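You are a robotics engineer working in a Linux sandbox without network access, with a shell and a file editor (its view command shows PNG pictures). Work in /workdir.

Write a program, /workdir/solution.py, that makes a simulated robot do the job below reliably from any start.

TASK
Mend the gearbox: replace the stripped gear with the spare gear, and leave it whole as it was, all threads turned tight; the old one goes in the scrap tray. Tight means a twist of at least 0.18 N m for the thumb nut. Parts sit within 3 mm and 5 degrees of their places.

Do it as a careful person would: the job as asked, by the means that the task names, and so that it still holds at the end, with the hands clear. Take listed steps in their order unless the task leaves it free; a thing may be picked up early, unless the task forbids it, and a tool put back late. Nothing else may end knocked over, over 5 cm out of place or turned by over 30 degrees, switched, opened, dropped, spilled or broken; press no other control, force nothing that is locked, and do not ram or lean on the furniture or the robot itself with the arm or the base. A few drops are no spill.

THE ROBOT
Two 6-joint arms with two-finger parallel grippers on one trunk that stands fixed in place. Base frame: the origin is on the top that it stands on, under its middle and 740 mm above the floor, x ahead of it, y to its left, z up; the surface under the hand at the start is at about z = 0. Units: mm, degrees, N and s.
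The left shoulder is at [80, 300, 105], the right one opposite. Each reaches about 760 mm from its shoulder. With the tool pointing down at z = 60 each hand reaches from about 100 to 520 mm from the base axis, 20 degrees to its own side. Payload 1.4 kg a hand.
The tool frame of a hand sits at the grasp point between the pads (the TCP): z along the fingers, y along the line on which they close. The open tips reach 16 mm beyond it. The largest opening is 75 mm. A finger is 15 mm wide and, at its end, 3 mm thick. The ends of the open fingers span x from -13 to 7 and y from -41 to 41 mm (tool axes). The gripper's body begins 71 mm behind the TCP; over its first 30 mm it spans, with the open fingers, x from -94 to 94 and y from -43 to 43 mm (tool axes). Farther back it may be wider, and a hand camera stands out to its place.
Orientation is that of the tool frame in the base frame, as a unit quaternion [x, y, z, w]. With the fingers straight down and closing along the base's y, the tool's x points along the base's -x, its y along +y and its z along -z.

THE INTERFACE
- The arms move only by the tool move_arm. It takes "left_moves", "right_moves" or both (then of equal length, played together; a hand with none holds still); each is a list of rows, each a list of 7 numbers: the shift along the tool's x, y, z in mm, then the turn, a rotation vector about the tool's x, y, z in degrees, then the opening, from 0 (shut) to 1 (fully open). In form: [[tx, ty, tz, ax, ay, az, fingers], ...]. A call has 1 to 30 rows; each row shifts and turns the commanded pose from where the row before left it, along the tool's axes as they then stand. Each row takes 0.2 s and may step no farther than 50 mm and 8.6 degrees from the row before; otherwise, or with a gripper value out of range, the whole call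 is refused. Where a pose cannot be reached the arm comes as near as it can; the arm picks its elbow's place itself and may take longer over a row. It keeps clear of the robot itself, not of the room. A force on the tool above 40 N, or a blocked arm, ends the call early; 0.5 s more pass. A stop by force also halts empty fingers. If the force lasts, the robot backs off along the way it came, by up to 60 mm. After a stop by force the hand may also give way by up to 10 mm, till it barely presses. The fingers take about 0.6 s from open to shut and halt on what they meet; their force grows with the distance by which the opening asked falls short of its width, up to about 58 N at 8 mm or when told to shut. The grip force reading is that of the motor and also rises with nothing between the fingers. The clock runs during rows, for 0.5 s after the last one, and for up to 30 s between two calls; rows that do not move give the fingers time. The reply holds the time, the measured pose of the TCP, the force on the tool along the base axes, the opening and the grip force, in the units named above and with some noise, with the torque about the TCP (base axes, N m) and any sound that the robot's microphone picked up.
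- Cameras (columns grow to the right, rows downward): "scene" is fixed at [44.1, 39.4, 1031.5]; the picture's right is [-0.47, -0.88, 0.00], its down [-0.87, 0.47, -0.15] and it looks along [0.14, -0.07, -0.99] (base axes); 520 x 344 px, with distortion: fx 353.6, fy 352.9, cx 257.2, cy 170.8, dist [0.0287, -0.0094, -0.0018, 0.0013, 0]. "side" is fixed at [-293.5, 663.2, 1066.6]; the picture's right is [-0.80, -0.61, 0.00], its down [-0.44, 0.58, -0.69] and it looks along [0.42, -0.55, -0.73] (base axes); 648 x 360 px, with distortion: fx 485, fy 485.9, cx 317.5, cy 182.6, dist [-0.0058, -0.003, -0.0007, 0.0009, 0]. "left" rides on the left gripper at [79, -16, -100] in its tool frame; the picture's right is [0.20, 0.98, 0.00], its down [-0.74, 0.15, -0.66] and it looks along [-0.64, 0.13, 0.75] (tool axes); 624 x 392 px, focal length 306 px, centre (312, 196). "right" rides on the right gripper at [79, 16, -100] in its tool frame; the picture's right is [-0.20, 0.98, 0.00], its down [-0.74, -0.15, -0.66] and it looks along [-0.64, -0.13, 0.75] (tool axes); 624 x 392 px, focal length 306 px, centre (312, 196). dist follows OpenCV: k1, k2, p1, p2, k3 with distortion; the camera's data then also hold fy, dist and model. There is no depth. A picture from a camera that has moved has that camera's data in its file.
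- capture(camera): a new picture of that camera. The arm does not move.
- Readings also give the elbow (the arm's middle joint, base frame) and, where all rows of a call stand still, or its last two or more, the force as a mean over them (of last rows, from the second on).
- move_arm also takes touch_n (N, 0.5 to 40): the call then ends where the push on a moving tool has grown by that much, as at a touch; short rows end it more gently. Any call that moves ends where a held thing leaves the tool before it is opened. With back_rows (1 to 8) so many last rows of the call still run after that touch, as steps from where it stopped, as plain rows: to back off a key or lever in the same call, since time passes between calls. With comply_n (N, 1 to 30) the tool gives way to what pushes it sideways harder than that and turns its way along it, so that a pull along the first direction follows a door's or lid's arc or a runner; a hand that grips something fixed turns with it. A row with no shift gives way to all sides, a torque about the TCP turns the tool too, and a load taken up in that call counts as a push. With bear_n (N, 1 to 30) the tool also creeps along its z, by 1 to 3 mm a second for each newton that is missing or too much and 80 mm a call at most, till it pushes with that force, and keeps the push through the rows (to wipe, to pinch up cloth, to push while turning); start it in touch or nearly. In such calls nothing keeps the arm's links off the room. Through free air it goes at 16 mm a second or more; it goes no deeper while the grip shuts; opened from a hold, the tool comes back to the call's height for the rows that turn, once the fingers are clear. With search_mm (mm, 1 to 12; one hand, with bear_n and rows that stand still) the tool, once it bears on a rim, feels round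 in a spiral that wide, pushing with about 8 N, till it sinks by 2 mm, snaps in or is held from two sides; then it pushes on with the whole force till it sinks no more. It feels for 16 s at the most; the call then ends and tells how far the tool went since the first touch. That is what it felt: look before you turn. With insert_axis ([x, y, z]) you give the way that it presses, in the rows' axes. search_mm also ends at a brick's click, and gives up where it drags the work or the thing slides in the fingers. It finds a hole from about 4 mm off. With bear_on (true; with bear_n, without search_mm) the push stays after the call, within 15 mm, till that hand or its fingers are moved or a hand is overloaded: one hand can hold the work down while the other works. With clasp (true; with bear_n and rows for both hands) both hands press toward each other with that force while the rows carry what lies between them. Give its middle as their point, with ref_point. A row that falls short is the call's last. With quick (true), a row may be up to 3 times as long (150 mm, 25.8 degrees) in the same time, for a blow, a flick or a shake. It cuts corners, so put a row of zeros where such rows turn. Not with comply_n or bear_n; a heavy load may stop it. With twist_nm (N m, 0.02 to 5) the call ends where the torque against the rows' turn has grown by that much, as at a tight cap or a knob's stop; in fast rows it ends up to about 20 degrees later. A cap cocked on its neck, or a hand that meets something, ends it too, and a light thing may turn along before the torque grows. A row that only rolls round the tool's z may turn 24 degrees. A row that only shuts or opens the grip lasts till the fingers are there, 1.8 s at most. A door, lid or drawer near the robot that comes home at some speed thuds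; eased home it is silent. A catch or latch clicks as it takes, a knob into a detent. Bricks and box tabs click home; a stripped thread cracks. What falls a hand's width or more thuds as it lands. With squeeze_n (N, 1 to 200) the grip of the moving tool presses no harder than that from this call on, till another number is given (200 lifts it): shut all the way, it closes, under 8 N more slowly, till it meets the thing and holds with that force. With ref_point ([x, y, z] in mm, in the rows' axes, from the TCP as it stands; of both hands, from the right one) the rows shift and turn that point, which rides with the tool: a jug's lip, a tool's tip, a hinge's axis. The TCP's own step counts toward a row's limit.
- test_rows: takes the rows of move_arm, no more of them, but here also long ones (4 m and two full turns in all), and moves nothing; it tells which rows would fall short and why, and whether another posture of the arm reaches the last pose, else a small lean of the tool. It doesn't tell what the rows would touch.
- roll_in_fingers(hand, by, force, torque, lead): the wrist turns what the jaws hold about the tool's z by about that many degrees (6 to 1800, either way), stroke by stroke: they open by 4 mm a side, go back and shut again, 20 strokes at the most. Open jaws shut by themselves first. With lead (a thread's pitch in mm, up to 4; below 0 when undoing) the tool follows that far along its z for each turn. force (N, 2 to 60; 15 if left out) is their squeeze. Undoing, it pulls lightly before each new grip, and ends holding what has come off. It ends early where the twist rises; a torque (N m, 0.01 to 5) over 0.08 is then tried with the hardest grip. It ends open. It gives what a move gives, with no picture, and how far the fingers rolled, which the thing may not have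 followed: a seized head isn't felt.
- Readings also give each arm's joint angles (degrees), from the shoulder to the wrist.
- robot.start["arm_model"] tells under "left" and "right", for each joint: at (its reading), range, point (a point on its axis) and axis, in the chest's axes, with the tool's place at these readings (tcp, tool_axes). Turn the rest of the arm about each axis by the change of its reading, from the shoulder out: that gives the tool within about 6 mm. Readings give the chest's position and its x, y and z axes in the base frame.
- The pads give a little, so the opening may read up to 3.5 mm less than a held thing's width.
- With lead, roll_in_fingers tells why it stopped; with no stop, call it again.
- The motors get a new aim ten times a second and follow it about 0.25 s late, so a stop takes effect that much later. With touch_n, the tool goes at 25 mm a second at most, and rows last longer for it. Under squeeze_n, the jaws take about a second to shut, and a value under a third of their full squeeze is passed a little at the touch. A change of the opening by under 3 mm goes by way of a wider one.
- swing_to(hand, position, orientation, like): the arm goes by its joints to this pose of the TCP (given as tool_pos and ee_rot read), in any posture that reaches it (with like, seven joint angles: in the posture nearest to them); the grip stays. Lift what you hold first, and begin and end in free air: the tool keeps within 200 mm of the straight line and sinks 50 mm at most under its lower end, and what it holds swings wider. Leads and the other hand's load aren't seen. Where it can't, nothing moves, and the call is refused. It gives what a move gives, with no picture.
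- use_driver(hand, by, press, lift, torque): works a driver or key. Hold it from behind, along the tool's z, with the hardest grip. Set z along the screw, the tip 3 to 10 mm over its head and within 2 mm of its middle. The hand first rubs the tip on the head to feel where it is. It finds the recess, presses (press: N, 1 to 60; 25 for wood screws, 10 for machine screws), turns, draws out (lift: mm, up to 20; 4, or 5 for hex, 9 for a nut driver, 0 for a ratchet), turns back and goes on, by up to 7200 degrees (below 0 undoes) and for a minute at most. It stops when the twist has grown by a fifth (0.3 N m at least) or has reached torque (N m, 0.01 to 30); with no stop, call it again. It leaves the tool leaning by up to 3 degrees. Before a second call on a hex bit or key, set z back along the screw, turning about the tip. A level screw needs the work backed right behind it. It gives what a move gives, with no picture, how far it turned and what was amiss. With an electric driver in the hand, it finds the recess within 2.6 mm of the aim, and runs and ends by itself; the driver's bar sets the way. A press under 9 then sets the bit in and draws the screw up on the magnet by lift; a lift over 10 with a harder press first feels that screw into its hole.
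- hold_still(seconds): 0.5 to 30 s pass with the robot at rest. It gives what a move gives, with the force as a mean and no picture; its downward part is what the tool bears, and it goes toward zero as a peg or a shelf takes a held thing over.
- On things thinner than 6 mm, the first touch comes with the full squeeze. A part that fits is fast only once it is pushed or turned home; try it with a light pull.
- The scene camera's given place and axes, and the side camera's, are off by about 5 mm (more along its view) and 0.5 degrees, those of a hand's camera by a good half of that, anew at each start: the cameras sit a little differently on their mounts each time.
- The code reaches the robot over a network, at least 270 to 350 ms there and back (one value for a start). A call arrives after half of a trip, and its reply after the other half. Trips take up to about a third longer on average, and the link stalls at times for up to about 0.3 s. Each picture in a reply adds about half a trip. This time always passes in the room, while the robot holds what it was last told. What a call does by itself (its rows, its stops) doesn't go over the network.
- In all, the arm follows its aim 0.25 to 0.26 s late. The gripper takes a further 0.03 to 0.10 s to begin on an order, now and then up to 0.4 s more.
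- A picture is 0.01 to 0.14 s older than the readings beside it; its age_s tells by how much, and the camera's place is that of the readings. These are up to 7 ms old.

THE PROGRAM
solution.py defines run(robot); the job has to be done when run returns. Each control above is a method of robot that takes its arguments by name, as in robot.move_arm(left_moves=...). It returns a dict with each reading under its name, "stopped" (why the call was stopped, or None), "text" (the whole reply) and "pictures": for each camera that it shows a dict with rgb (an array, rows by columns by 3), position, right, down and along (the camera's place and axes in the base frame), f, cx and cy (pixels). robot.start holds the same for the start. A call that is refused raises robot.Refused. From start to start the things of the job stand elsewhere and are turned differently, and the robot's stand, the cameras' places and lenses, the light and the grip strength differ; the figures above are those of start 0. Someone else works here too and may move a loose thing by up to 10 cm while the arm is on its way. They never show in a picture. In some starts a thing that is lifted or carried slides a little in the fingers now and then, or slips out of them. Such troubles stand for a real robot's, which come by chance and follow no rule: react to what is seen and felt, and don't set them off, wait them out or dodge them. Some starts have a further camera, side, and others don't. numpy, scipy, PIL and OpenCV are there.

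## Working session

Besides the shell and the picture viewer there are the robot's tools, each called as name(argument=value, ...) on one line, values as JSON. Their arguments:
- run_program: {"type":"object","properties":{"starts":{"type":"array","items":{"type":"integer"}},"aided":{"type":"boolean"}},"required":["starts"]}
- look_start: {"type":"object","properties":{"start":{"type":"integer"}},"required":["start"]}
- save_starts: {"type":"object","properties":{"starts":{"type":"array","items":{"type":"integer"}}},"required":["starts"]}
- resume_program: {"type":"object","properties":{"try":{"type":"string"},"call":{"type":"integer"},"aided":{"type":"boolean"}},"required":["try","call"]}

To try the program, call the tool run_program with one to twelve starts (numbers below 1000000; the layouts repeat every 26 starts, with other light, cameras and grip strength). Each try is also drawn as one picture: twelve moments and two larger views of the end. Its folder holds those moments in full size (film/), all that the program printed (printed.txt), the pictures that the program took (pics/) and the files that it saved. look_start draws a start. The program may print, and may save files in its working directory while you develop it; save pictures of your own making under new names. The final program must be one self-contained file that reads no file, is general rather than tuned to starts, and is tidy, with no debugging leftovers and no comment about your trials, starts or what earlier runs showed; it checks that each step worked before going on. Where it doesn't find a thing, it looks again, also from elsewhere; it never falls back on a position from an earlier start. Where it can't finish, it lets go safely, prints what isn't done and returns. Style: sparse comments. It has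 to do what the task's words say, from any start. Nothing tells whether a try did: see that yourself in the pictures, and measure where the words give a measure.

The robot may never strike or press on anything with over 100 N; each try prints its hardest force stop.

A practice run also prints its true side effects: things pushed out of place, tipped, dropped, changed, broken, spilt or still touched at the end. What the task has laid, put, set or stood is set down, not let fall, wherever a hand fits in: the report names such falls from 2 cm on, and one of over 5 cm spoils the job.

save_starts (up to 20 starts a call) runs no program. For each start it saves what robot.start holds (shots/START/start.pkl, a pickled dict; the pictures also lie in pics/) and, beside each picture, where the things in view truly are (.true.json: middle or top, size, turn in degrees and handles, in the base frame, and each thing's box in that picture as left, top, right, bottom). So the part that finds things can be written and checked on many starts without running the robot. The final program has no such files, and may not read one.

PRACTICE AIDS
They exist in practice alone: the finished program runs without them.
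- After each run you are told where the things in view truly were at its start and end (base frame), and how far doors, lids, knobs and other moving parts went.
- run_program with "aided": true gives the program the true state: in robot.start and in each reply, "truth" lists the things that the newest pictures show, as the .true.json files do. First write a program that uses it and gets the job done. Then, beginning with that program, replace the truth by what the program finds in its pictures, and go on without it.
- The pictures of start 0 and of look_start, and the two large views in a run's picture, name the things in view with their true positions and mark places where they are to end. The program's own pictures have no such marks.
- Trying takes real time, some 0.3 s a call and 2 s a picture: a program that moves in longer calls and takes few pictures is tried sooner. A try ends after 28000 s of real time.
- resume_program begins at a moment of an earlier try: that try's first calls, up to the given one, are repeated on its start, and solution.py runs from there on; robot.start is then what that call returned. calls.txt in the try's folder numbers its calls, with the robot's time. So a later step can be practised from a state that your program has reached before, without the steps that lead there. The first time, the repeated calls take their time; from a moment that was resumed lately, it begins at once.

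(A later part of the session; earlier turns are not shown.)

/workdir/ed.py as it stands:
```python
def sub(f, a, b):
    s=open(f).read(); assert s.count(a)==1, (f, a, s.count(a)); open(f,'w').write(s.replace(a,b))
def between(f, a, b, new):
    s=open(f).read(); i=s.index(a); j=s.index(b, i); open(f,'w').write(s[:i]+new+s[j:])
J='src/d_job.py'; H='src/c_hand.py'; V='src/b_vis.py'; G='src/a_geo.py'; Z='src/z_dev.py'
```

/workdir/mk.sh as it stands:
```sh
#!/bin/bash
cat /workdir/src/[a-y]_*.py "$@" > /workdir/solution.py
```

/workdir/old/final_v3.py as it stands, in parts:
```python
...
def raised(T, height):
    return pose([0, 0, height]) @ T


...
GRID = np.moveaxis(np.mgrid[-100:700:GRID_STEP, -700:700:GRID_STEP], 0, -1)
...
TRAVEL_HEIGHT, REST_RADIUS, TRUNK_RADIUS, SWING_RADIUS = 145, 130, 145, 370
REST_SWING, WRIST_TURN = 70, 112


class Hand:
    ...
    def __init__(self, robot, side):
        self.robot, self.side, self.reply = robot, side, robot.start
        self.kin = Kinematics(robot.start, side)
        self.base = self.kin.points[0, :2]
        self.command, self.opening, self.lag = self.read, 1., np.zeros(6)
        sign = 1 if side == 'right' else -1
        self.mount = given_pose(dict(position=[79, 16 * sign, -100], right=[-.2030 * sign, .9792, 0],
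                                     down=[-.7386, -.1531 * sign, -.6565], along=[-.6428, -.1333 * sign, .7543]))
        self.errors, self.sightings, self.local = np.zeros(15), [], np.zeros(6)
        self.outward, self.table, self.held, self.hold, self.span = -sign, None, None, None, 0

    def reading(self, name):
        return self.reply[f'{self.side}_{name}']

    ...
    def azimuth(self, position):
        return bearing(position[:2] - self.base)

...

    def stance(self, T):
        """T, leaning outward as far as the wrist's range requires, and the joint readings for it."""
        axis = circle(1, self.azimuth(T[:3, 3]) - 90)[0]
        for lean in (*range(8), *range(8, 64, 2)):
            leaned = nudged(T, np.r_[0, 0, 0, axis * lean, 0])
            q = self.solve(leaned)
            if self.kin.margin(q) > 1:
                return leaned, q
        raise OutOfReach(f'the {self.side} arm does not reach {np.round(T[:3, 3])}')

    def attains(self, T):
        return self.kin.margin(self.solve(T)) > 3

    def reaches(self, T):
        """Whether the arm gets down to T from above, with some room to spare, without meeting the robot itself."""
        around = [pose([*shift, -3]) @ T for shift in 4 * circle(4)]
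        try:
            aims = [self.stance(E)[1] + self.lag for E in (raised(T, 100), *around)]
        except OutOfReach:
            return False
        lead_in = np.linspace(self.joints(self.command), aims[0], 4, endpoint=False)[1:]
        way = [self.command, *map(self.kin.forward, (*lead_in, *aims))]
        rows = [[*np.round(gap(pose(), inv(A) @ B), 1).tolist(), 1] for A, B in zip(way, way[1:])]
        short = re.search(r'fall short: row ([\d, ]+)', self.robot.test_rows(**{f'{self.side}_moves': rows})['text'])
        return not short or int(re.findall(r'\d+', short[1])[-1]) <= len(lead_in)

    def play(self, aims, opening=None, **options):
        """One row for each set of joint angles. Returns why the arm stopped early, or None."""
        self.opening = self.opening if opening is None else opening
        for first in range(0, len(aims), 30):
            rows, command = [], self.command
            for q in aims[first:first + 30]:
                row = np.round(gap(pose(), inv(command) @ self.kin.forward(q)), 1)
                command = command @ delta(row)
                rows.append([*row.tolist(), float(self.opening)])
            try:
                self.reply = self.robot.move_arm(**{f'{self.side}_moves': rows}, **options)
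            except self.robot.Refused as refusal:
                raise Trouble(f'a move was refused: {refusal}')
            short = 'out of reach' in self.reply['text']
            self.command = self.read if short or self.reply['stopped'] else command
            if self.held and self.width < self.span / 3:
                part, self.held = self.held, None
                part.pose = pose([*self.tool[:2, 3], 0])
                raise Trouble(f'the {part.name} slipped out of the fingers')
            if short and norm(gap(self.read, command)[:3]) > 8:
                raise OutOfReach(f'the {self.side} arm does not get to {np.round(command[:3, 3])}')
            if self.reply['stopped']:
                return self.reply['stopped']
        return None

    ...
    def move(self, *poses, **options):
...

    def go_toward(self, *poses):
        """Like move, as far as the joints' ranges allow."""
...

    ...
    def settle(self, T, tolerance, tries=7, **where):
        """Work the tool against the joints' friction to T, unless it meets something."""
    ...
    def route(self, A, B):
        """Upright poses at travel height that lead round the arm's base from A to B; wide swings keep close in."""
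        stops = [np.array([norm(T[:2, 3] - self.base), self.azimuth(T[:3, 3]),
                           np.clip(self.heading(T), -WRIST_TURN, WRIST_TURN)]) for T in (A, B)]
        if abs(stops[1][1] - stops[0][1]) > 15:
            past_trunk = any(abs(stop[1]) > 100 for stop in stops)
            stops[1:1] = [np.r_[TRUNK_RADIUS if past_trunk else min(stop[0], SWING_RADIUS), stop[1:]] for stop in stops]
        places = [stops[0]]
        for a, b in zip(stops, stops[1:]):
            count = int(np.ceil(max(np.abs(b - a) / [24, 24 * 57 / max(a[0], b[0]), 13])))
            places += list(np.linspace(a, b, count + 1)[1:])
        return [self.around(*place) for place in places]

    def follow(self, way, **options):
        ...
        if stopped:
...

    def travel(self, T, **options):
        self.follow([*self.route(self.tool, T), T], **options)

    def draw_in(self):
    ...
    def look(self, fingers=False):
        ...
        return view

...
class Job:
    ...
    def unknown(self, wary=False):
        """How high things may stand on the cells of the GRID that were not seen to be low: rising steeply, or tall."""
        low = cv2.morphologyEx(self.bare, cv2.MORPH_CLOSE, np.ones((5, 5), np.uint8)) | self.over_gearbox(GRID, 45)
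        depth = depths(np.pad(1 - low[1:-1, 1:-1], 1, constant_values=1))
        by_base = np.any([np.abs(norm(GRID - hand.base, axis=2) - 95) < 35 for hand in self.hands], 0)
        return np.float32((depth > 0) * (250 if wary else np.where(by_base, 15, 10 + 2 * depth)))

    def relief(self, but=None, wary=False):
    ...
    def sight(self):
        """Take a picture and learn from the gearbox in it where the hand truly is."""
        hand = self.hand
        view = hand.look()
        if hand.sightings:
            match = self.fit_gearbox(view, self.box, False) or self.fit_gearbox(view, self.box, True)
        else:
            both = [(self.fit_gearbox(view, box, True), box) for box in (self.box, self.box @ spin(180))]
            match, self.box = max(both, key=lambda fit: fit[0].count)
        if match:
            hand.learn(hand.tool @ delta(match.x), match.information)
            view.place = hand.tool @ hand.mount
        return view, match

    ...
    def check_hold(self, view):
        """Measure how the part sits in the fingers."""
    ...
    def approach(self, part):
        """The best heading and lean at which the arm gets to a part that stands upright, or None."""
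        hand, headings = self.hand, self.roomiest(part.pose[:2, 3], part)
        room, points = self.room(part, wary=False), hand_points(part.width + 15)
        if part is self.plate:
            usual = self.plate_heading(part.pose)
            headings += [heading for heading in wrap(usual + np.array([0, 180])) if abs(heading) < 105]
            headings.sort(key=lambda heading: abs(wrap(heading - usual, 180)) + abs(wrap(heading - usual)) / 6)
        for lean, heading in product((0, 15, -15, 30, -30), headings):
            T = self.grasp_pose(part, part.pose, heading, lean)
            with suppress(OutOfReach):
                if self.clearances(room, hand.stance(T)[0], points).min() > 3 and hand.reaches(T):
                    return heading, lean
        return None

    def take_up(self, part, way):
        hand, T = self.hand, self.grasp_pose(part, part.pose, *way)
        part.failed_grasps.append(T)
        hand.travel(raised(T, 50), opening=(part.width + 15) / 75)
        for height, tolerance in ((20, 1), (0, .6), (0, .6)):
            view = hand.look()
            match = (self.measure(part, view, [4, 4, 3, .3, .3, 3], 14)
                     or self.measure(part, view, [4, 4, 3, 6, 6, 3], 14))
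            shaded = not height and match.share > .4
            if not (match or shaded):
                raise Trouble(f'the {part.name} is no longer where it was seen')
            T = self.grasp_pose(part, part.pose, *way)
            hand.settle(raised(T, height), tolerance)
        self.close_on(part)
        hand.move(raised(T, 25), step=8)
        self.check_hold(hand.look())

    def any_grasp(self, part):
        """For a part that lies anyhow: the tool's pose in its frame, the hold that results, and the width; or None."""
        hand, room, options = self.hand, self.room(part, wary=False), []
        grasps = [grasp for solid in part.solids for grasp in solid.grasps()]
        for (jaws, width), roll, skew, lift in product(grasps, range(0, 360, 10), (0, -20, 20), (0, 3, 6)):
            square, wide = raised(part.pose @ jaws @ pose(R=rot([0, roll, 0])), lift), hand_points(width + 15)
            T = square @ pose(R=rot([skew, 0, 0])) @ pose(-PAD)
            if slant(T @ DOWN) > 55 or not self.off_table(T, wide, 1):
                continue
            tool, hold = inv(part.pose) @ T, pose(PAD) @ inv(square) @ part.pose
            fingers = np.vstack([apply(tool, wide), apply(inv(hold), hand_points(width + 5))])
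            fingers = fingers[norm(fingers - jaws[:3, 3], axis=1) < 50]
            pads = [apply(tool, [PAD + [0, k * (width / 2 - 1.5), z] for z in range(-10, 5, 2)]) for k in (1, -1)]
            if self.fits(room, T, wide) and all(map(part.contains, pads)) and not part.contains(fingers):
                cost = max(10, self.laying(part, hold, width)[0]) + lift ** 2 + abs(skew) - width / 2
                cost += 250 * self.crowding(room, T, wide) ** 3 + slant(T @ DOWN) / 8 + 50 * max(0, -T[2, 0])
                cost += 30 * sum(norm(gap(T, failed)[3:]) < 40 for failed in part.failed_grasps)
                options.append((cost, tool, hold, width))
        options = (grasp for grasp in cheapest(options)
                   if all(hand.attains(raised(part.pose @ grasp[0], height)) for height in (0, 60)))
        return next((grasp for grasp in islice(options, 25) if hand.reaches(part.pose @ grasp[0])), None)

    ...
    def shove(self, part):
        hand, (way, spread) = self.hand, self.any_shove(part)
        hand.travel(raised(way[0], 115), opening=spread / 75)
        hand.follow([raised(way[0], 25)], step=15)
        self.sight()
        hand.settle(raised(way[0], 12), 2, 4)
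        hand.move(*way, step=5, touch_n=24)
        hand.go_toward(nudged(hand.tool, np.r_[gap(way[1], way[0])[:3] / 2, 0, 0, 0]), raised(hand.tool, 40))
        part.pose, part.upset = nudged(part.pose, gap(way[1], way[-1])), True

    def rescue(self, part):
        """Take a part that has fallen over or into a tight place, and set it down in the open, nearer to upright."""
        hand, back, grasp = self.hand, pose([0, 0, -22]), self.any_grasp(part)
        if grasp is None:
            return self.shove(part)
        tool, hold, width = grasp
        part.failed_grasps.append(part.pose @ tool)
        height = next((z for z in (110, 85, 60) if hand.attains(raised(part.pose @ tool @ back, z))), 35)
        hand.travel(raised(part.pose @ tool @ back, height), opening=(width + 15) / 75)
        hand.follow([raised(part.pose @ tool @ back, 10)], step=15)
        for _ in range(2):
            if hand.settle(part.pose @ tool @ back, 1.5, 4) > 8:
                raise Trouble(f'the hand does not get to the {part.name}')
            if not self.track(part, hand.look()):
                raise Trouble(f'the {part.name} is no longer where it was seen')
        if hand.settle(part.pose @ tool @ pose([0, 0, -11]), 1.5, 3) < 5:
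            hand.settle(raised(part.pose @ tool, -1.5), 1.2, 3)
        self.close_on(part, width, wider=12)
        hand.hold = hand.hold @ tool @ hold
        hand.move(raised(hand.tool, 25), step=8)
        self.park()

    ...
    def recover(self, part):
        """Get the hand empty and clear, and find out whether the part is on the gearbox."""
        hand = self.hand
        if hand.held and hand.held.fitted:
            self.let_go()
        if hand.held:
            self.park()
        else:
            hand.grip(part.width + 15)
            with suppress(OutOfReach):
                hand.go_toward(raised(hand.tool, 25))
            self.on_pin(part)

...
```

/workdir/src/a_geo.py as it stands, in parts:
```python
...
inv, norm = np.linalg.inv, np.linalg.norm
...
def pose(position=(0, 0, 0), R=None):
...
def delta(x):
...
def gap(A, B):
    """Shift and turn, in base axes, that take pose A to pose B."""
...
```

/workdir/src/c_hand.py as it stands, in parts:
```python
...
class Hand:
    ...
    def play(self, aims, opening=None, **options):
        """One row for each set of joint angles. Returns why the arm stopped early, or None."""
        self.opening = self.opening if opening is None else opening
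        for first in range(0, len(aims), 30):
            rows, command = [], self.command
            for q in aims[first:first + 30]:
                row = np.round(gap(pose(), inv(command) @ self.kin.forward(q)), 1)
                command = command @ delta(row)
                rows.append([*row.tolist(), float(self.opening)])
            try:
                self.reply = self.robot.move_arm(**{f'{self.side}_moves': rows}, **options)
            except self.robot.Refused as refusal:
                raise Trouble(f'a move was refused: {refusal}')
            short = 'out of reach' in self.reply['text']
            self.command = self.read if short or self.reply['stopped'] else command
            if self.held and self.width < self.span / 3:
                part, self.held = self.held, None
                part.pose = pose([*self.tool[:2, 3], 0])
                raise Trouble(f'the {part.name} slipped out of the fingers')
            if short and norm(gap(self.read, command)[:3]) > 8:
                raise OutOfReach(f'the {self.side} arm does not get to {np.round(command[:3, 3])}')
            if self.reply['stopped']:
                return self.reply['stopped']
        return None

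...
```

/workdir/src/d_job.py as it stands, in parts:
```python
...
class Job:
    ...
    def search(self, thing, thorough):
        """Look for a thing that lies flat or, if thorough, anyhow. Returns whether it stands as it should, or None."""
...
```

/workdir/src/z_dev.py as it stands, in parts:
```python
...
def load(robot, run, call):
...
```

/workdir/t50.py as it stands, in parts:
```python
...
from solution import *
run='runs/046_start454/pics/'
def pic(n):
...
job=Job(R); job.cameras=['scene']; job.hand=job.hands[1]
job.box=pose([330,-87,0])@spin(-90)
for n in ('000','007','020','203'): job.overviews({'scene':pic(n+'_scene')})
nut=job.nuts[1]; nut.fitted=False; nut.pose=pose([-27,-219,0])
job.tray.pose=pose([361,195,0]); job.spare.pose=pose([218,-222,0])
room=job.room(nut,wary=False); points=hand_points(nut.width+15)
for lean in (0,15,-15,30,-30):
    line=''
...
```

run_program(starts=[491], aided=true)

```text
start 491: the program ran to its end; ended at 99 s after 102 calls; force stops 0; side effects: none; picture: runs/057_start491/film.png
truly, at the start (base frame, mm): output gear middle [280.0, -114.0, 66.0], turned -90.0 degrees; spare gear middle [229.0, -389.0, 14.0], turned -134.0 degrees; bearing plate middle [280.0, -87.0, 87.0], turned -90.0 degrees; thumb nut middle [280.0, -15.0, 92.0], turned -90.0 degrees; thumb nut middle [280.0, -159.0, 92.0], turned -90.0 degrees; stripped gear middle [280.0, -76.0, 66.0], turned -90.0 degrees; scrap top [293.0, 200.0, 4.0], turned -104.0 degrees; scrap tray middle [293.0, 200.0, 14.0], turned -104.0 degrees; box of circlips middle [650.0, -438.0, 37.0], turned -92.0 degrees; gearbox leaflet middle [559.0, 13.0, 133.0], turned -102.0 degrees; box of motor brushes middle [658.0, -573.0, 37.0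], turned -87.0 degrees
truly, at the end (base frame, mm): output gear middle [280.0, -114.0, 66.0], turned -90.0 degrees; spare gear middle [229.0, -389.0, 14.0], turned -134.0 degrees; bearing plate middle [280.0, -87.0, 87.0], turned -90.0 degrees; thumb nut middle [280.0, -15.0, 92.0], turned -90.0 degrees; thumb nut middle [280.0, -159.0, 92.0], turned -90.0 degrees; stripped gear middle [280.0, -76.0, 66.0], turned -90.0 degrees; scrap top [293.0, 200.0, 4.0], turned -104.0 degrees; scrap tray middle [293.0, 200.0, 14.0], turned -104.0 degrees
r55 lean35 | -40 -xxxOxxxx | 0 xxxOxxxxx | 40 xxxxxxxx-
r55 lean45 | -40 txtttttxt | 0 txtttttxt | 40 txtttttxt
r55 lean55 | -40 txtttttxt | 0 txtttttxt | 40 txtttttxt
r55 lean65 | -40 ttttttttt | 0 ttttttttt | 40 ttttttttt
r74 lean35 | -40 -xOOOxOOx | 0 xxOOxOOxx | 40 xOOxxOOx-
r74 lean45 | -40 txtttttxt | 0 txtttttxt | 40 txtttttxt
r74 lean55 | -40 txtttttxt | 0 txtttttxt | 40 txtttttxt
r74 lean65 | -40 ttttttttt | 0 ttttttttt | 40 ttttttttt
```

```bash
cd /workdir && cp old/final_v3.py solution.py
```

```text
(no output)
```

```bash
cd /workdir && sed -n '15,75p' runs/056_start491/calls.txt | awk '{printf "%s:%s:%s ", $1,$2,substr($4,1,3)}'; echo; python - <<'E'
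import cv2, numpy as np, json
run='/workdir/runs/056_start491/pics/'
names=['024_right','028_scene','036_right','040_right','043_right','081_right','088_scene','093_right']
out=np.zeros((2*196,4*312,3),np.uint8)
for k,n in enumerate(names):
    out[k//4*196:k//4*196+196,k%4*312:k%4*312+312]=cv2.resize(cv2.imread(run+n+'.png'),(312,196),interpolation=cv2.INTER_AREA)
    d=json.load(open(run+n+'.json')); print(n,d['position'],d['right'])
cv2.imwrite('/workdir/v/a.png',out)
E
grep "survey" runs/057_start491/trace.txt | cut -c1-220
```

```text
15:39.9:cap 16:40.5:cap 17:45.4:mov 18:45.8:cap 19:48.9:mov 20:55.8:mov 21:56.2:cap 22:56.7:cap 23:58.9:mov 24:63.0:mov 25:69.9:mov 26:73.9:mov 27:74.3:cap 28:81.6:mov 29:83.8:mov 30:84.1:cap 31:90.8:mov 32:91.2:cap 33:93.0:mov 34:94.0:mov 35:95.3:mov 36:96.4:mov 37:98.0:mov 38:101.5:mov 39:102.5:mov 40:103.8:mov 41:107.2:mov 42:108.9:mov 43:110.4:mov 44:111.6:mov 45:113.2:mov 46:114.2:mov 47:115.3:mov 48:117.0:mov 49:118.6:mov 50:120.2:mov 51:121.9:mov 52:123.0:mov 53:124.5:mov 54:127.0:mov 55:128.0:mov 56:129.1:mov 57:131.5:mov 58:132.5:mov 59:134.1:mov 60:135.9:mov 61:137.0:mov 62:141.1:mov 63:141.4:cap 64:145.2:mov 65:151.3:mov 66:152.8:mov 67:156.8:mov 68:157.2:cap 69:157.8:cap 70:164.9:mov 71:166.8:mov 72:167.1:cap 73:168.8:mov 74:170.1:mov 75:171.1:mov 
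024_right [167.9, -114.0, 249.3] [-0.9408, 0.3344, 0.0547]
028_scene [367.1, -0.3, 1037.0] [-0.044, 0.999, 0.0]
036_right [-49.5, -121.5, 257.1] [-0.5404, 0.8384, -0.0707]
040_right [137.6, -369.7, 223.3] [-0.0664, 0.9899, 0.1251]
043_right [256.5, 63.7, 236.6] [0.9233, 0.3812, -0.0468]
081_right [210.6, -37.1, 246.4] [0.0632, 0.998, -0.0013]
088_scene [367.1, -0.3, 1037.0] [-0.044, 0.999, 0.0]
093_right [257.7, 45.3, 237.2] [0.9254, 0.3759, -0.0469]
[19 52s] survey [285.3  -85.84] -90.7 [ 227.85 -392.07] [302.15 199.92] [  0.05   0.98  -2.11  -1.51   2.76   2.03 -11.86   4.41  -2.01   0.16   0.21   0.51  -0.1    0.1    0.01]
```

View /workdir/v/a.png

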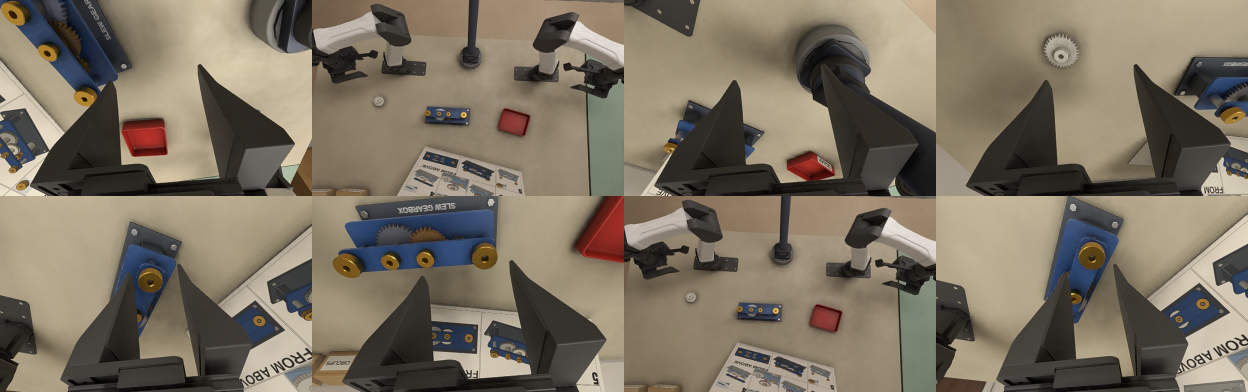

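```bash
cd /workdir && cat > solution.py <<'E'
def run(robot):
    print('\n'.join(l for l in robot.start['text'].split('\n') if not l.startswith(('left_', 'chest', 'right_wrist', 'right_grasp', 'right_elbow')))[:900])
E
```

```text
(no output)
```

resume_program(try="056_start491", call=44, aided=true)

```text
start 491: the program ran to its end; ended at 112 s after 0 calls; force stops 0; side effects: sd nut1 is still touched; picture: runs/058_start491/film.png
truly, at the start (base frame, mm): output gear middle [280.0, -114.0, 66.0], turned -90.0 degrees; spare gear middle [229.0, -389.0, 14.0], turned -134.0 degrees; bearing plate middle [280.0, -87.0, 87.0], turned -90.0 degrees; thumb nut middle [280.0, -15.0, 92.0], turned -90.0 degrees; thumb nut middle [280.0, -159.0, 92.0], turned -90.0 degrees; stripped gear middle [280.0, -76.0, 66.0], turned -90.0 degrees; scrap top [293.0, 200.0, 4.0], turned -104.0 degrees; scrap tray middle [293.0, 200.0, 14.0], turned -104.0 degrees; box of circlips middle [650.0, -438.0, 37.0], turned -92.0 degrees; gearbox leaflet middle [559.0, 13.0, 133.0], turned -102.0 degrees; box of motor brushes middle [658.0, -573.0, 37.0], turned -87.0 degrees
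truly, at the end (base frame, mm): output gear middle [280.0, -114.0, 66.0], turned -90.0 degrees; spare gear middle [229.0, -389.0, 14.0], turned -134.0 degrees; bearing plate middle [280.0, -87.0, 87.0], turned -90.0 degrees; thumb nut middle [280.0, -15.0, 92.0], turned -164.0 degrees; thumb nut middle [280.0, -159.0, 92.0], turned -90.0 degrees; stripped gear middle [280.0, -76.0, 66.0], turned -90.0 degrees; scrap top [293.0, 200.0, 4.0], turned -104.0 degrees; scrap tray middle [293.0, 200.0, 14.0], turned -104.0 degrees; gearbox leaflet middle [559.0, 13.0, 133.0], turned -102.0 degrees
clock: 111.6
right_tool_pos: [305.9, -6.6, 108.5]
right_ee_rot: [0.48, 0.876, 0.04, -0.007]
right_width: 40.3
right_joint angles: [42.6, 18.3, 0.0, 87.7, 69.9, 87.8, 100.1]
right hand out of reach, approached as far as the arm can: row 2 (row 2: joint 4 at its end (1 is at the shoulder); short by 7.0 mm and 2.0 degrees)
right joints allow a turn about the tool's z of: [20.0, -30.0]
```

```bash
cd /workdir && cp solution.py old/show_start.py && cp old/final_v3.py solution.py
```

```text
(no output)
```

```bash
cd /workdir && cp old/show_start.py solution.py
```

```text
(no output)
```

resume_program(try="056_start491", call=41, aided=true)

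```text
start 491: the program ran to its end; ended at 107 s after 0 calls; force stops 0; side effects: sd nut1 is still touched; picture: runs/059_start491/film.png
truly, at the start (base frame, mm): output gear middle [280.0, -114.0, 66.0], turned -90.0 degrees; spare gear middle [229.0, -389.0, 14.0], turned -134.0 degrees; bearing plate middle [280.0, -87.0, 87.0], turned -90.0 degrees; thumb nut middle [280.0, -15.0, 92.0], turned -90.0 degrees; thumb nut middle [280.0, -159.0, 92.0], turned -90.0 degrees; stripped gear middle [280.0, -76.0, 66.0], turned -90.0 degrees; scrap top [293.0, 200.0, 4.0], turned -104.0 degrees; scrap tray middle [293.0, 200.0, 14.0], turned -104.0 degrees; box of circlips middle [650.0, -438.0, 37.0], turned -92.0 degrees; gearbox leaflet middle [559.0, 13.0, 133.0], turned -102.0 degrees; box of motor brushes middle [658.0, -573.0, 37.0], turned -87.0 degrees
truly, at the end (base frame, mm): output gear middle [280.0, -114.0, 66.0], turned -90.0 degrees; spare gear middle [229.0, -389.0, 14.0], turned -134.0 degrees; bearing plate middle [280.0, -87.0, 87.0], turned -90.0 degrees; thumb nut middle [280.0, -15.0, 92.0], turned 170.0 degrees; thumb nut middle [280.0, -159.0, 92.0], turned -90.0 degrees; stripped gear middle [280.0, -76.0, 66.0], turned -90.0 degrees; scrap top [293.0, 200.0, 4.0], turned -104.0 degrees; scrap tray middle [293.0, 200.0, 14.0], turned -104.0 degrees; gearbox leaflet middle [559.0, 13.0, 133.0], turned -102.0 degrees
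clock: 107.2
right_tool_pos: [310.7, -7.9, 108.6]
right_ee_rot: [0.482, 0.875, 0.038, 0.013]
right_width: 41.2
right_joint angles: [42.9, 18.4, 0.0, 87.2, 69.8, 90.0, 100.6]
right joints allow a turn about the tool's z of: [10.0, -230.0]
```

resume_program(try="056_start491", call=42, aided=true)

```text
start 491: the program ran to its end; ended at 109 s after 0 calls; force stops 0; side effects: sd nut1 is still touched; picture: runs/060_start491/film.png
truly, at the start (base frame, mm): output gear middle [280.0, -114.0, 66.0], turned -90.0 degrees; spare gear middle [229.0, -389.0, 14.0], turned -134.0 degrees; bearing plate middle [280.0, -87.0, 87.0], turned -90.0 degrees; thumb nut middle [280.0, -15.0, 92.0], turned -90.0 degrees; thumb nut middle [280.0, -159.0, 92.0], turned -90.0 degrees; stripped gear middle [280.0, -76.0, 66.0], turned -90.0 degrees; scrap top [293.0, 200.0, 4.0], turned -104.0 degrees; scrap tray middle [293.0, 200.0, 14.0], turned -104.0 degrees; box of circlips middle [650.0, -438.0, 37.0], turned -92.0 degrees; gearbox leaflet middle [559.0, 13.0, 133.0], turned -102.0 degrees; box of motor brushes middle [658.0, -573.0, 37.0], turned -87.0 degrees
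truly, at the end (base frame, mm): output gear middle [280.0, -114.0, 66.0], turned -90.0 degrees; spare gear middle [229.0, -389.0, 14.0], turned -134.0 degrees; bearing plate middle [280.0, -87.0, 87.0], turned -90.0 degrees; thumb nut middle [280.0, -15.0, 92.0], turned -164.0 degrees; thumb nut middle [280.0, -159.0, 92.0], turned -90.0 degrees; stripped gear middle [280.0, -76.0, 66.0], turned -90.0 degrees; scrap top [293.0, 200.0, 4.0], turned -104.0 degrees; scrap tray middle [293.0, 200.0, 14.0], turned -104.0 degrees; gearbox leaflet middle [559.0, 13.0, 133.0], turned -102.0 degrees
clock: 108.9
right_tool_pos: [306.5, -4.8, 108.7]
right_ee_rot: [0.483, 0.875, 0.042, -0.005]
right_width: 40.7
right_joint angles: [42.8, 18.3, 0.0, 87.6, 69.7, 87.9, 100.6]
right joints allow a turn about the tool's z of: [10.0, -230.0]
```

```bash
cd /workdir && cp old/final_v3.py solution.py
```

```text
(no output)
```

```bash
cd /workdir && cat > t51.py <<'E'
import pickle, glob, re, sys, numpy as np
from solution import *
np.set_printoptions(precision=1, suppress=True, linewidth=200)
def read(r,s): return pose(r[s+'_tool_pos'], Rotation.from_quat(r[s+'_ee_rot']).as_matrix())
def comp(rows):
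    T=pose()
    for r in rows: T=T@delta(np.array(r[:6]))
    return T
def mag(A,B): g=gap(A,B); return f'{norm(g[:3]):.0f}/{norm(g[3:]):.1f}'
n=0
for f in sorted(glob.glob('runs/0[345]*/log.pkl'))[::-1]:
    try: L=[e for e in pickle.load(open(f,'rb')) if e['name']=='move_arm']
    except Exception: continue
    for s in ('left','right'):
        M=[e for e in L if s+'_moves' in e['kw']]
        for p,a,b in zip(M,M[1:],M[2:]):
            if 'out of reach' in a['r']['text'] and not any('out of reach' in e['r']['text'] or e['r']['stopped'] for e in (p,b)):
                line=[l for l in a['r']['text'].split('\n') if 'out of reach' in l][0]
                k=int(re.search(r'row (\d+)',line)[1]); rows=a['kw'][s+'_moves']
                C=read(b['r'],s)@inv(comp(b['kw'][s+'_moves'])); P=read(p['r'],s)
                print(f[5:17],a['call'],f'{k}/{len(rows)}','vs read',mag(C,read(a['r'],s)),'row k-1',mag(C,P@comp(rows[:k-1])),'row k',mag(C,P@comp(rows[:k])),'all',mag(C,P@comp(rows)),line[line.index('(')+7:][-62:]); n+=1
    if n>11: break
E
timeout 500 python t51.py
```

```text
051_start454 57 14/30 vs read 2/0.7 row k-1 4/1.8 row k 5/3.4 all 114/86.0  would meet the robot's body; short by 4.0 mm and 4.0 degrees)
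043_start30/ 127 1/1 vs read 0/0.1 row k-1 0/0.0 row k 4/0.3 all 4/0.3  would meet the robot's body; short by 3.0 mm and 0.0 degrees)
041_start30/ 74 1/1 vs read 0/0.0 row k-1 2/0.1 row k 2/0.1 all 2/0.1  that pose from this posture; short by 0.0 mm and 4.0 degrees)
037_start31/ 210 7/16 vs read 3/0.8 row k-1 4/4.1 row k 4/2.3 all 10/38.9  would meet the robot's body; short by 1.0 mm and 3.0 degrees)
037_start29/ 640 12/20 vs read 3/1.4 row k-1 1/1.7 row k 2/4.6 all 11/47.2  would meet the robot's body; short by 1.0 mm and 5.0 degrees)
037_start29/ 707 10/20 vs read 5/2.0 row k-1 2/1.3 row k 3/7.3 all 6/61.2  would meet the robot's body; short by 1.0 mm and 6.0 degrees)
037_start29/ 762 4/4 vs read 3/0.7 row k-1 1/0.6 row k 8/0.8 all 8/0.8 s end (1 is at the shoulder); short by 8.0 mm and 1.0 degrees)
034_start27/ 509 17/25 vs read 4/0.4 row k-1 10/1.4 row k 13/2.5 all 113/16.9 rm would meet the other arm; short by 14.0 mm and 2.0 degrees)
034_start27/ 688 17/21 vs read 18/3.3 row k-1 1/0.4 row k 12/1.3 all 67/10.3 rm would meet the other arm; short by 12.0 mm and 1.0 degrees)
034_start27/ 435 2/15 vs read 2/0.2 row k-1 23/0.6 row k 4/0.6 all 251/1.6  would meet the robot's body; short by 3.0 mm and 0.0 degrees)
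034_start13/ 622 3/3 vs read 2/0.4 row k-1 2/0.5 row k 16/2.3 all 16/2.3 rm would meet the other arm; short by 18.0 mm and 2.0 degrees)
034_start13/ 624 1/4 vs read 0/0.1 row k-1 0/0.1 row k 10/1.7 all 37/6.3 rm would meet the other arm; short by 10.0 mm and 2.0 degrees)
034_start13/ 626 1/4 vs read 7/0.7 row k-1 7/0.7 row k 7/1.0 all 34/5.7 rm would meet the other arm; short by 10.0 mm and 2.0 degrees)
```

```bash
cd /workdir && python - <<'E'
from ed import *
# resync
sub(H, "        self.command, self.opening, self.lag = self.read, 1., np.zeros(6)\n", "        self.command, self.opening, self.lag, self.adrift = self.read, 1., np.zeros(6), False\n")
sub(H, """            self.command = self.read if short or self.reply['stopped'] else command
""", """            self.command = self.read if short or self.reply['stopped'] else command
            self.adrift |= short
""")
sub(H, """    def travel(self, T, **options):
        self.follow([*self.route(self.tool, T), T], **options)
""", """    def reaim(self):
        \"\"\"Once the arm has fallen short, its aim is known only roughly; a swing to a given pose sets it anew.\"\"\"
        orientation = Rotation.from_matrix(self.command[:3, :3]).as_quat()
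        with suppress(self.robot.Refused):
            self.reply = self.robot.swing_to(hand=self.side, position=self.command[:3, 3].tolist(),
                                             orientation=orientation.tolist(), like=list(self.reading('joint angles')))
            self.adrift = False

    def back_off(self):
        if self.close_in(self.tool):
            self.go_toward(self.above(self.tool, 60))

    def travel(self, T, **options):
        self.back_off()
        way = self.route(self.tool, T)
        if self.adrift:
            self.follow(way, **options)
            self.reaim()
            way = []
        self.follow([*way, T], **options)
""")
# close to the base
sub(H, """    def stance(self, T):
""", """    def close_in(self, T):
        return norm(T[:2, 3] - self.base) < REST_RADIUS - 10

    def above(self, T, height):
        \"\"\"T, raised; close to the arm's base, where there is no room overhead, drawn back along the fingers.\"\"\"
        return T @ pose([0, 0, height / min(T[2, 2], -.6)]) if self.close_in(T) else raised(T, height)

    def stance(self, T):
""")
sub(H, "for E in (raised(T, 100), *around)]", "for E in (self.above(T, 100), self.above(T, 35), *around)]")
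sub(H, """        stops = [np.array([norm(T[:2, 3] - self.base), self.azimuth(T[:3, 3]),""", """        stops = [np.array([max(norm(T[:2, 3] - self.base), REST_RADIUS), self.azimuth(T[:3, 3]),""")
sub(J, """        by_base = np.any([np.abs(norm(GRID - hand.base, axis=2) - 95) < 35 for hand in self.hands], 0)
        return np.float32((depth > 0) * (250 if wary else np.where(by_base, 15, 10 + 2 * depth)))
""", """        offset = GRID - np.where(GRID[..., 1:] > 0, *(hand.base for hand in self.hands))
        by_base, on_foot = np.abs(norm(offset, axis=2) - 88) < 42, (np.abs(offset) < ARM_FOOT).all(2)
        return np.float32((depth > 0) * (250 if wary else np.where(by_base, 15 * on_foot, 10 + 2 * depth)))
""")
sub(H, "REST_SWING, WRIST_TURN = 70, 112\n", "REST_SWING, WRIST_TURN = 70, 112\nARM_FOOT = (40, 105)\n")
sub(J, """        hand = self.hand
        relief = np.clip(cv2.dilate""", """        hand = self.hand
        hand.back_off()
        relief = np.clip(cv2.dilate""")
sub(J, "product((0, 15, -15, 30, -30), headings)", "product((0, 15, -15, 30, -30, 36), headings)")
sub(J, "hand.travel(raised(T, 50), opening=(part.width + 15) / 75)", "hand.travel(hand.above(T, 50), opening=(part.width + 15) / 75)")
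sub(J, "hand.settle(raised(T, height), tolerance)", "hand.settle(hand.above(T, height), tolerance)")
sub(J, """        hand.move(raised(T, 25), step=8)
        self.check_hold(hand.look())""", """        hand.move(hand.above(T, 25), step=8)
        self.check_hold(hand.look())""")
sub(J, "hand.attains(raised(part.pose @ grasp[0], height))", "hand.attains(hand.above(part.pose @ grasp[0], height))")
sub(J, """        hand.travel(raised(way[0], 115), opening=spread / 75)
        hand.follow([raised(way[0], 25)], step=15)""", """        hand.travel(hand.above(way[0], 115), opening=spread / 75)
        hand.follow([hand.above(way[0], 25)], step=15)""")
sub(J, "hand.settle(raised(way[0], 12), 2, 4)", "hand.settle(hand.above(way[0], 12), 2, 4)")
sub(J, "raised(hand.tool, 40))\n        part.pose, part.upset", "hand.above(hand.tool, 40))\n        part.pose, part.upset")
sub(J, """hand.attains(raised(part.pose @ tool @ back, z))), 35)
        hand.travel(raised(part.pose @ tool @ back, height), opening=(width + 15) / 75)
        hand.follow([raised(part.pose @ tool @ back, 10)], step=15)""", """hand.attains(hand.above(part.pose @ tool @ back, z))), 35)
        hand.travel(hand.above(part.pose @ tool @ back, height), opening=(width + 15) / 75)
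        hand.follow([hand.above(part.pose @ tool @ back, 10)], step=15)""")
sub(J, "hand.move(raised(hand.tool, 25), step=8)", "hand.move(hand.above(hand.tool, 25), step=8)")
sub(J, "hand.go_toward(raised(hand.tool, 25))", "hand.go_toward(hand.above(hand.tool, 25))")
E
./mk.sh; awk 'length>120' src/[a-y]_*.py
sed -e "s#046_start454#056_start487#; s#pose(\[330,-87,0\])#pose([330,-237,0])#; s#pose(\[-27,-219,0\])#pose([134,-306,0])#; s#pose(\[361,195,0\])#pose([177,-84,0])#; s#pose(\[218,-222,0\])#pose([414,-256,0])#; s#('000','007','020','203')#[f[-13:-10] for f in sorted(__import__('glob').glob(run+'*scene.png'))[:4]]#; s#(0,15,-15,30,-30)#(15,30,36)#; /^for h,lean in/,\$d" t50.py > t52.py
echo "for l in (30,36): print(l, apply(job.grasp_pose(nut,nut.pose,0,l),points)[:,2].min())" >> t52.py; python t52.py; cp old/final_v3.py solution.py; grep -n test_rows runs/056_start487/calls.txt | head -4; sed -n '146,166p' runs/056_start487/calls.txt | awk '{printf "%s:%s:%s ", $1,$2,substr($4,1,3)}'
```

```text
  15    0   6  11  11  10  14  19  24  30  25  21  18  14  11  10
  30    0   4  10  11  11  12  17  24  30  25  20  18  14  12   8
  36    0   4  10  12  11  12  16  20  17  18  20  18  14  12   0
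[45, 60, 30, 15, 0, 75, -15, 90, -30, -105, -45, -60, -75, -90, 105]
30 5.017949192431123
36 4.473576619056557
80:80 179.7 s test_rows
181:181 390.4 s test_rows
182:182 390.8 s test_rows
183:183 391.2 s test_rows
146:316.7:mov 147:318.0:mov 148:321.6:mov 149:323.3:mov 150:328.1:mov 151:329.4:mov 152:331.8:mov 153:333.1:mov 154:334.7:mov 155:340.0:mov 156:340.4:cap 157:343.3:mov 158:343.7:cap 159:346.9:mov 160:347.2:cap 161:349.9:mov 162:354.0:mov 163:354.4:cap 164:355.0:cap 165:360.1:mov 166:360.5:cap 
```

save_starts(starts=[487])

```text
shots/487: start.pkl, pics/000_scene.true.json, pics/000_right.true.json, pics/000_left.true.json, pics/000_side.true.json
```

```bash
cd /workdir && ls && ls src old runs | head -150 && cat mk.sh && wc -l src/*.py
```

```text
base.py
calls.py
e1.py
e10.py
e11.py
e2.py
e3.py
e4.py
e5.py
e6.py
e7.py
e8.py
e9.py
ed.py
ev.py
exp3.py
exp4.py
exp5.py
exp6.py
lay.py
lg.py
mk.sh
mkcases.py
old
pics
proto.py
replay.py
runs
shots
solution.py
src
st7.py
start0
t1.py
t10.py
t11.py
t12.py
t13.py
t2.py
t20.py
t21.py
t22.py
t23.py
t24.py
t25.py
t26.py
t27.py
t28.py
t29.py
t3.py
t30.py
t31.py
t32.py
t33.py
t34.py
t35.py
t36.py
t37.py
t38.py
t39.py
t4.py
t5.py
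t50.py
t51.py
t52.py
t6.py
t7.py
t8.py
t9.py
t_gear.py
t_h.py
v
vis.py
old:
bundle.pkl
bundle.py
bundle2.pkl
cases27.pkl
cases34.pkl
errm.py
errm2.py
errm3.py
exp1.py
exp2.py
final_v1.py
final_v2.py
final_v3.py
fing.pkl
fing3.pkl
fing4.pkl
fing_fit.py
fing_fit2.py
fing_fit3.py
fing_fit4.py
fric.py
fric2.py
kin_probe.py
rough.py
show_start.py
src_ctx2
src_ctx3
src_ctx4
src_ctx5
src_ctx6
src_ctx7
src_ctx8
src_v1
src_v3

runs:
003_start0
004_start0
005_start0
005_start1
005_start9
006_start0
007_start0
008_start0
009_start0
010_start0
011_start0
012_start0
013_start1
013_start10
013_start11
013_start12
013_start2
013_start3
013_start4
013_start5
013_start6
013_start7
013_start8
013_start9
014_start1
014_start11
014_start17
014_start19
014_start2
014_start22
014_start24
014_start4
014_start5
014_start7
014_start8
014_start9
015_start0
015_start1
015_start12
015_start19
015_start20
015_start22
015_start23
015_start25
015_start3
015_start4
015_start7
015_start8
016_start19
016_start28
016_start32
016_start36
016_start37
016_start39
016_start4
016_start40
016_start41
016_start42
016_start43
016_start8
017_start44
017_start45
017_start46
017_start47
017_start48
017_start49
017_start50
017_start51
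017_start52
017_start53
017_start55
017_start57
018_start44
019_start44
020_start0
020_start1
020_start2
020_start3
020_start4
020_start5
020_start7
020_start9
021_start103
021_start129
021_start155
021_start181
021_start207
021_start233
021_start25
021_start259
021_start285
021_start311
021_start51
021_start77
022_start77
023_start59
023_start62
023_start64
023_start65
023_start67
023_start74
023_start75
023_start77
024_start67
025_start400
025_start401
025_start402
025_start403
025_start404
025_start405
025_start406
025_start407
025_start408
#!/bin/bash
cat /workdir/src/[a-y]_*.py "$@" > /workdir/solution.py
   162 src/a_geo.py
   453 src/b_vis.py
   265 src/c_hand.py
  1023 src/d_job.py
   106 src/z_dev.py
    39 src/zz_drop.py
    31 src/zz_probe.py
    15 src/zz_t.py
    15 src/zz_t2.py
  2109 total
```

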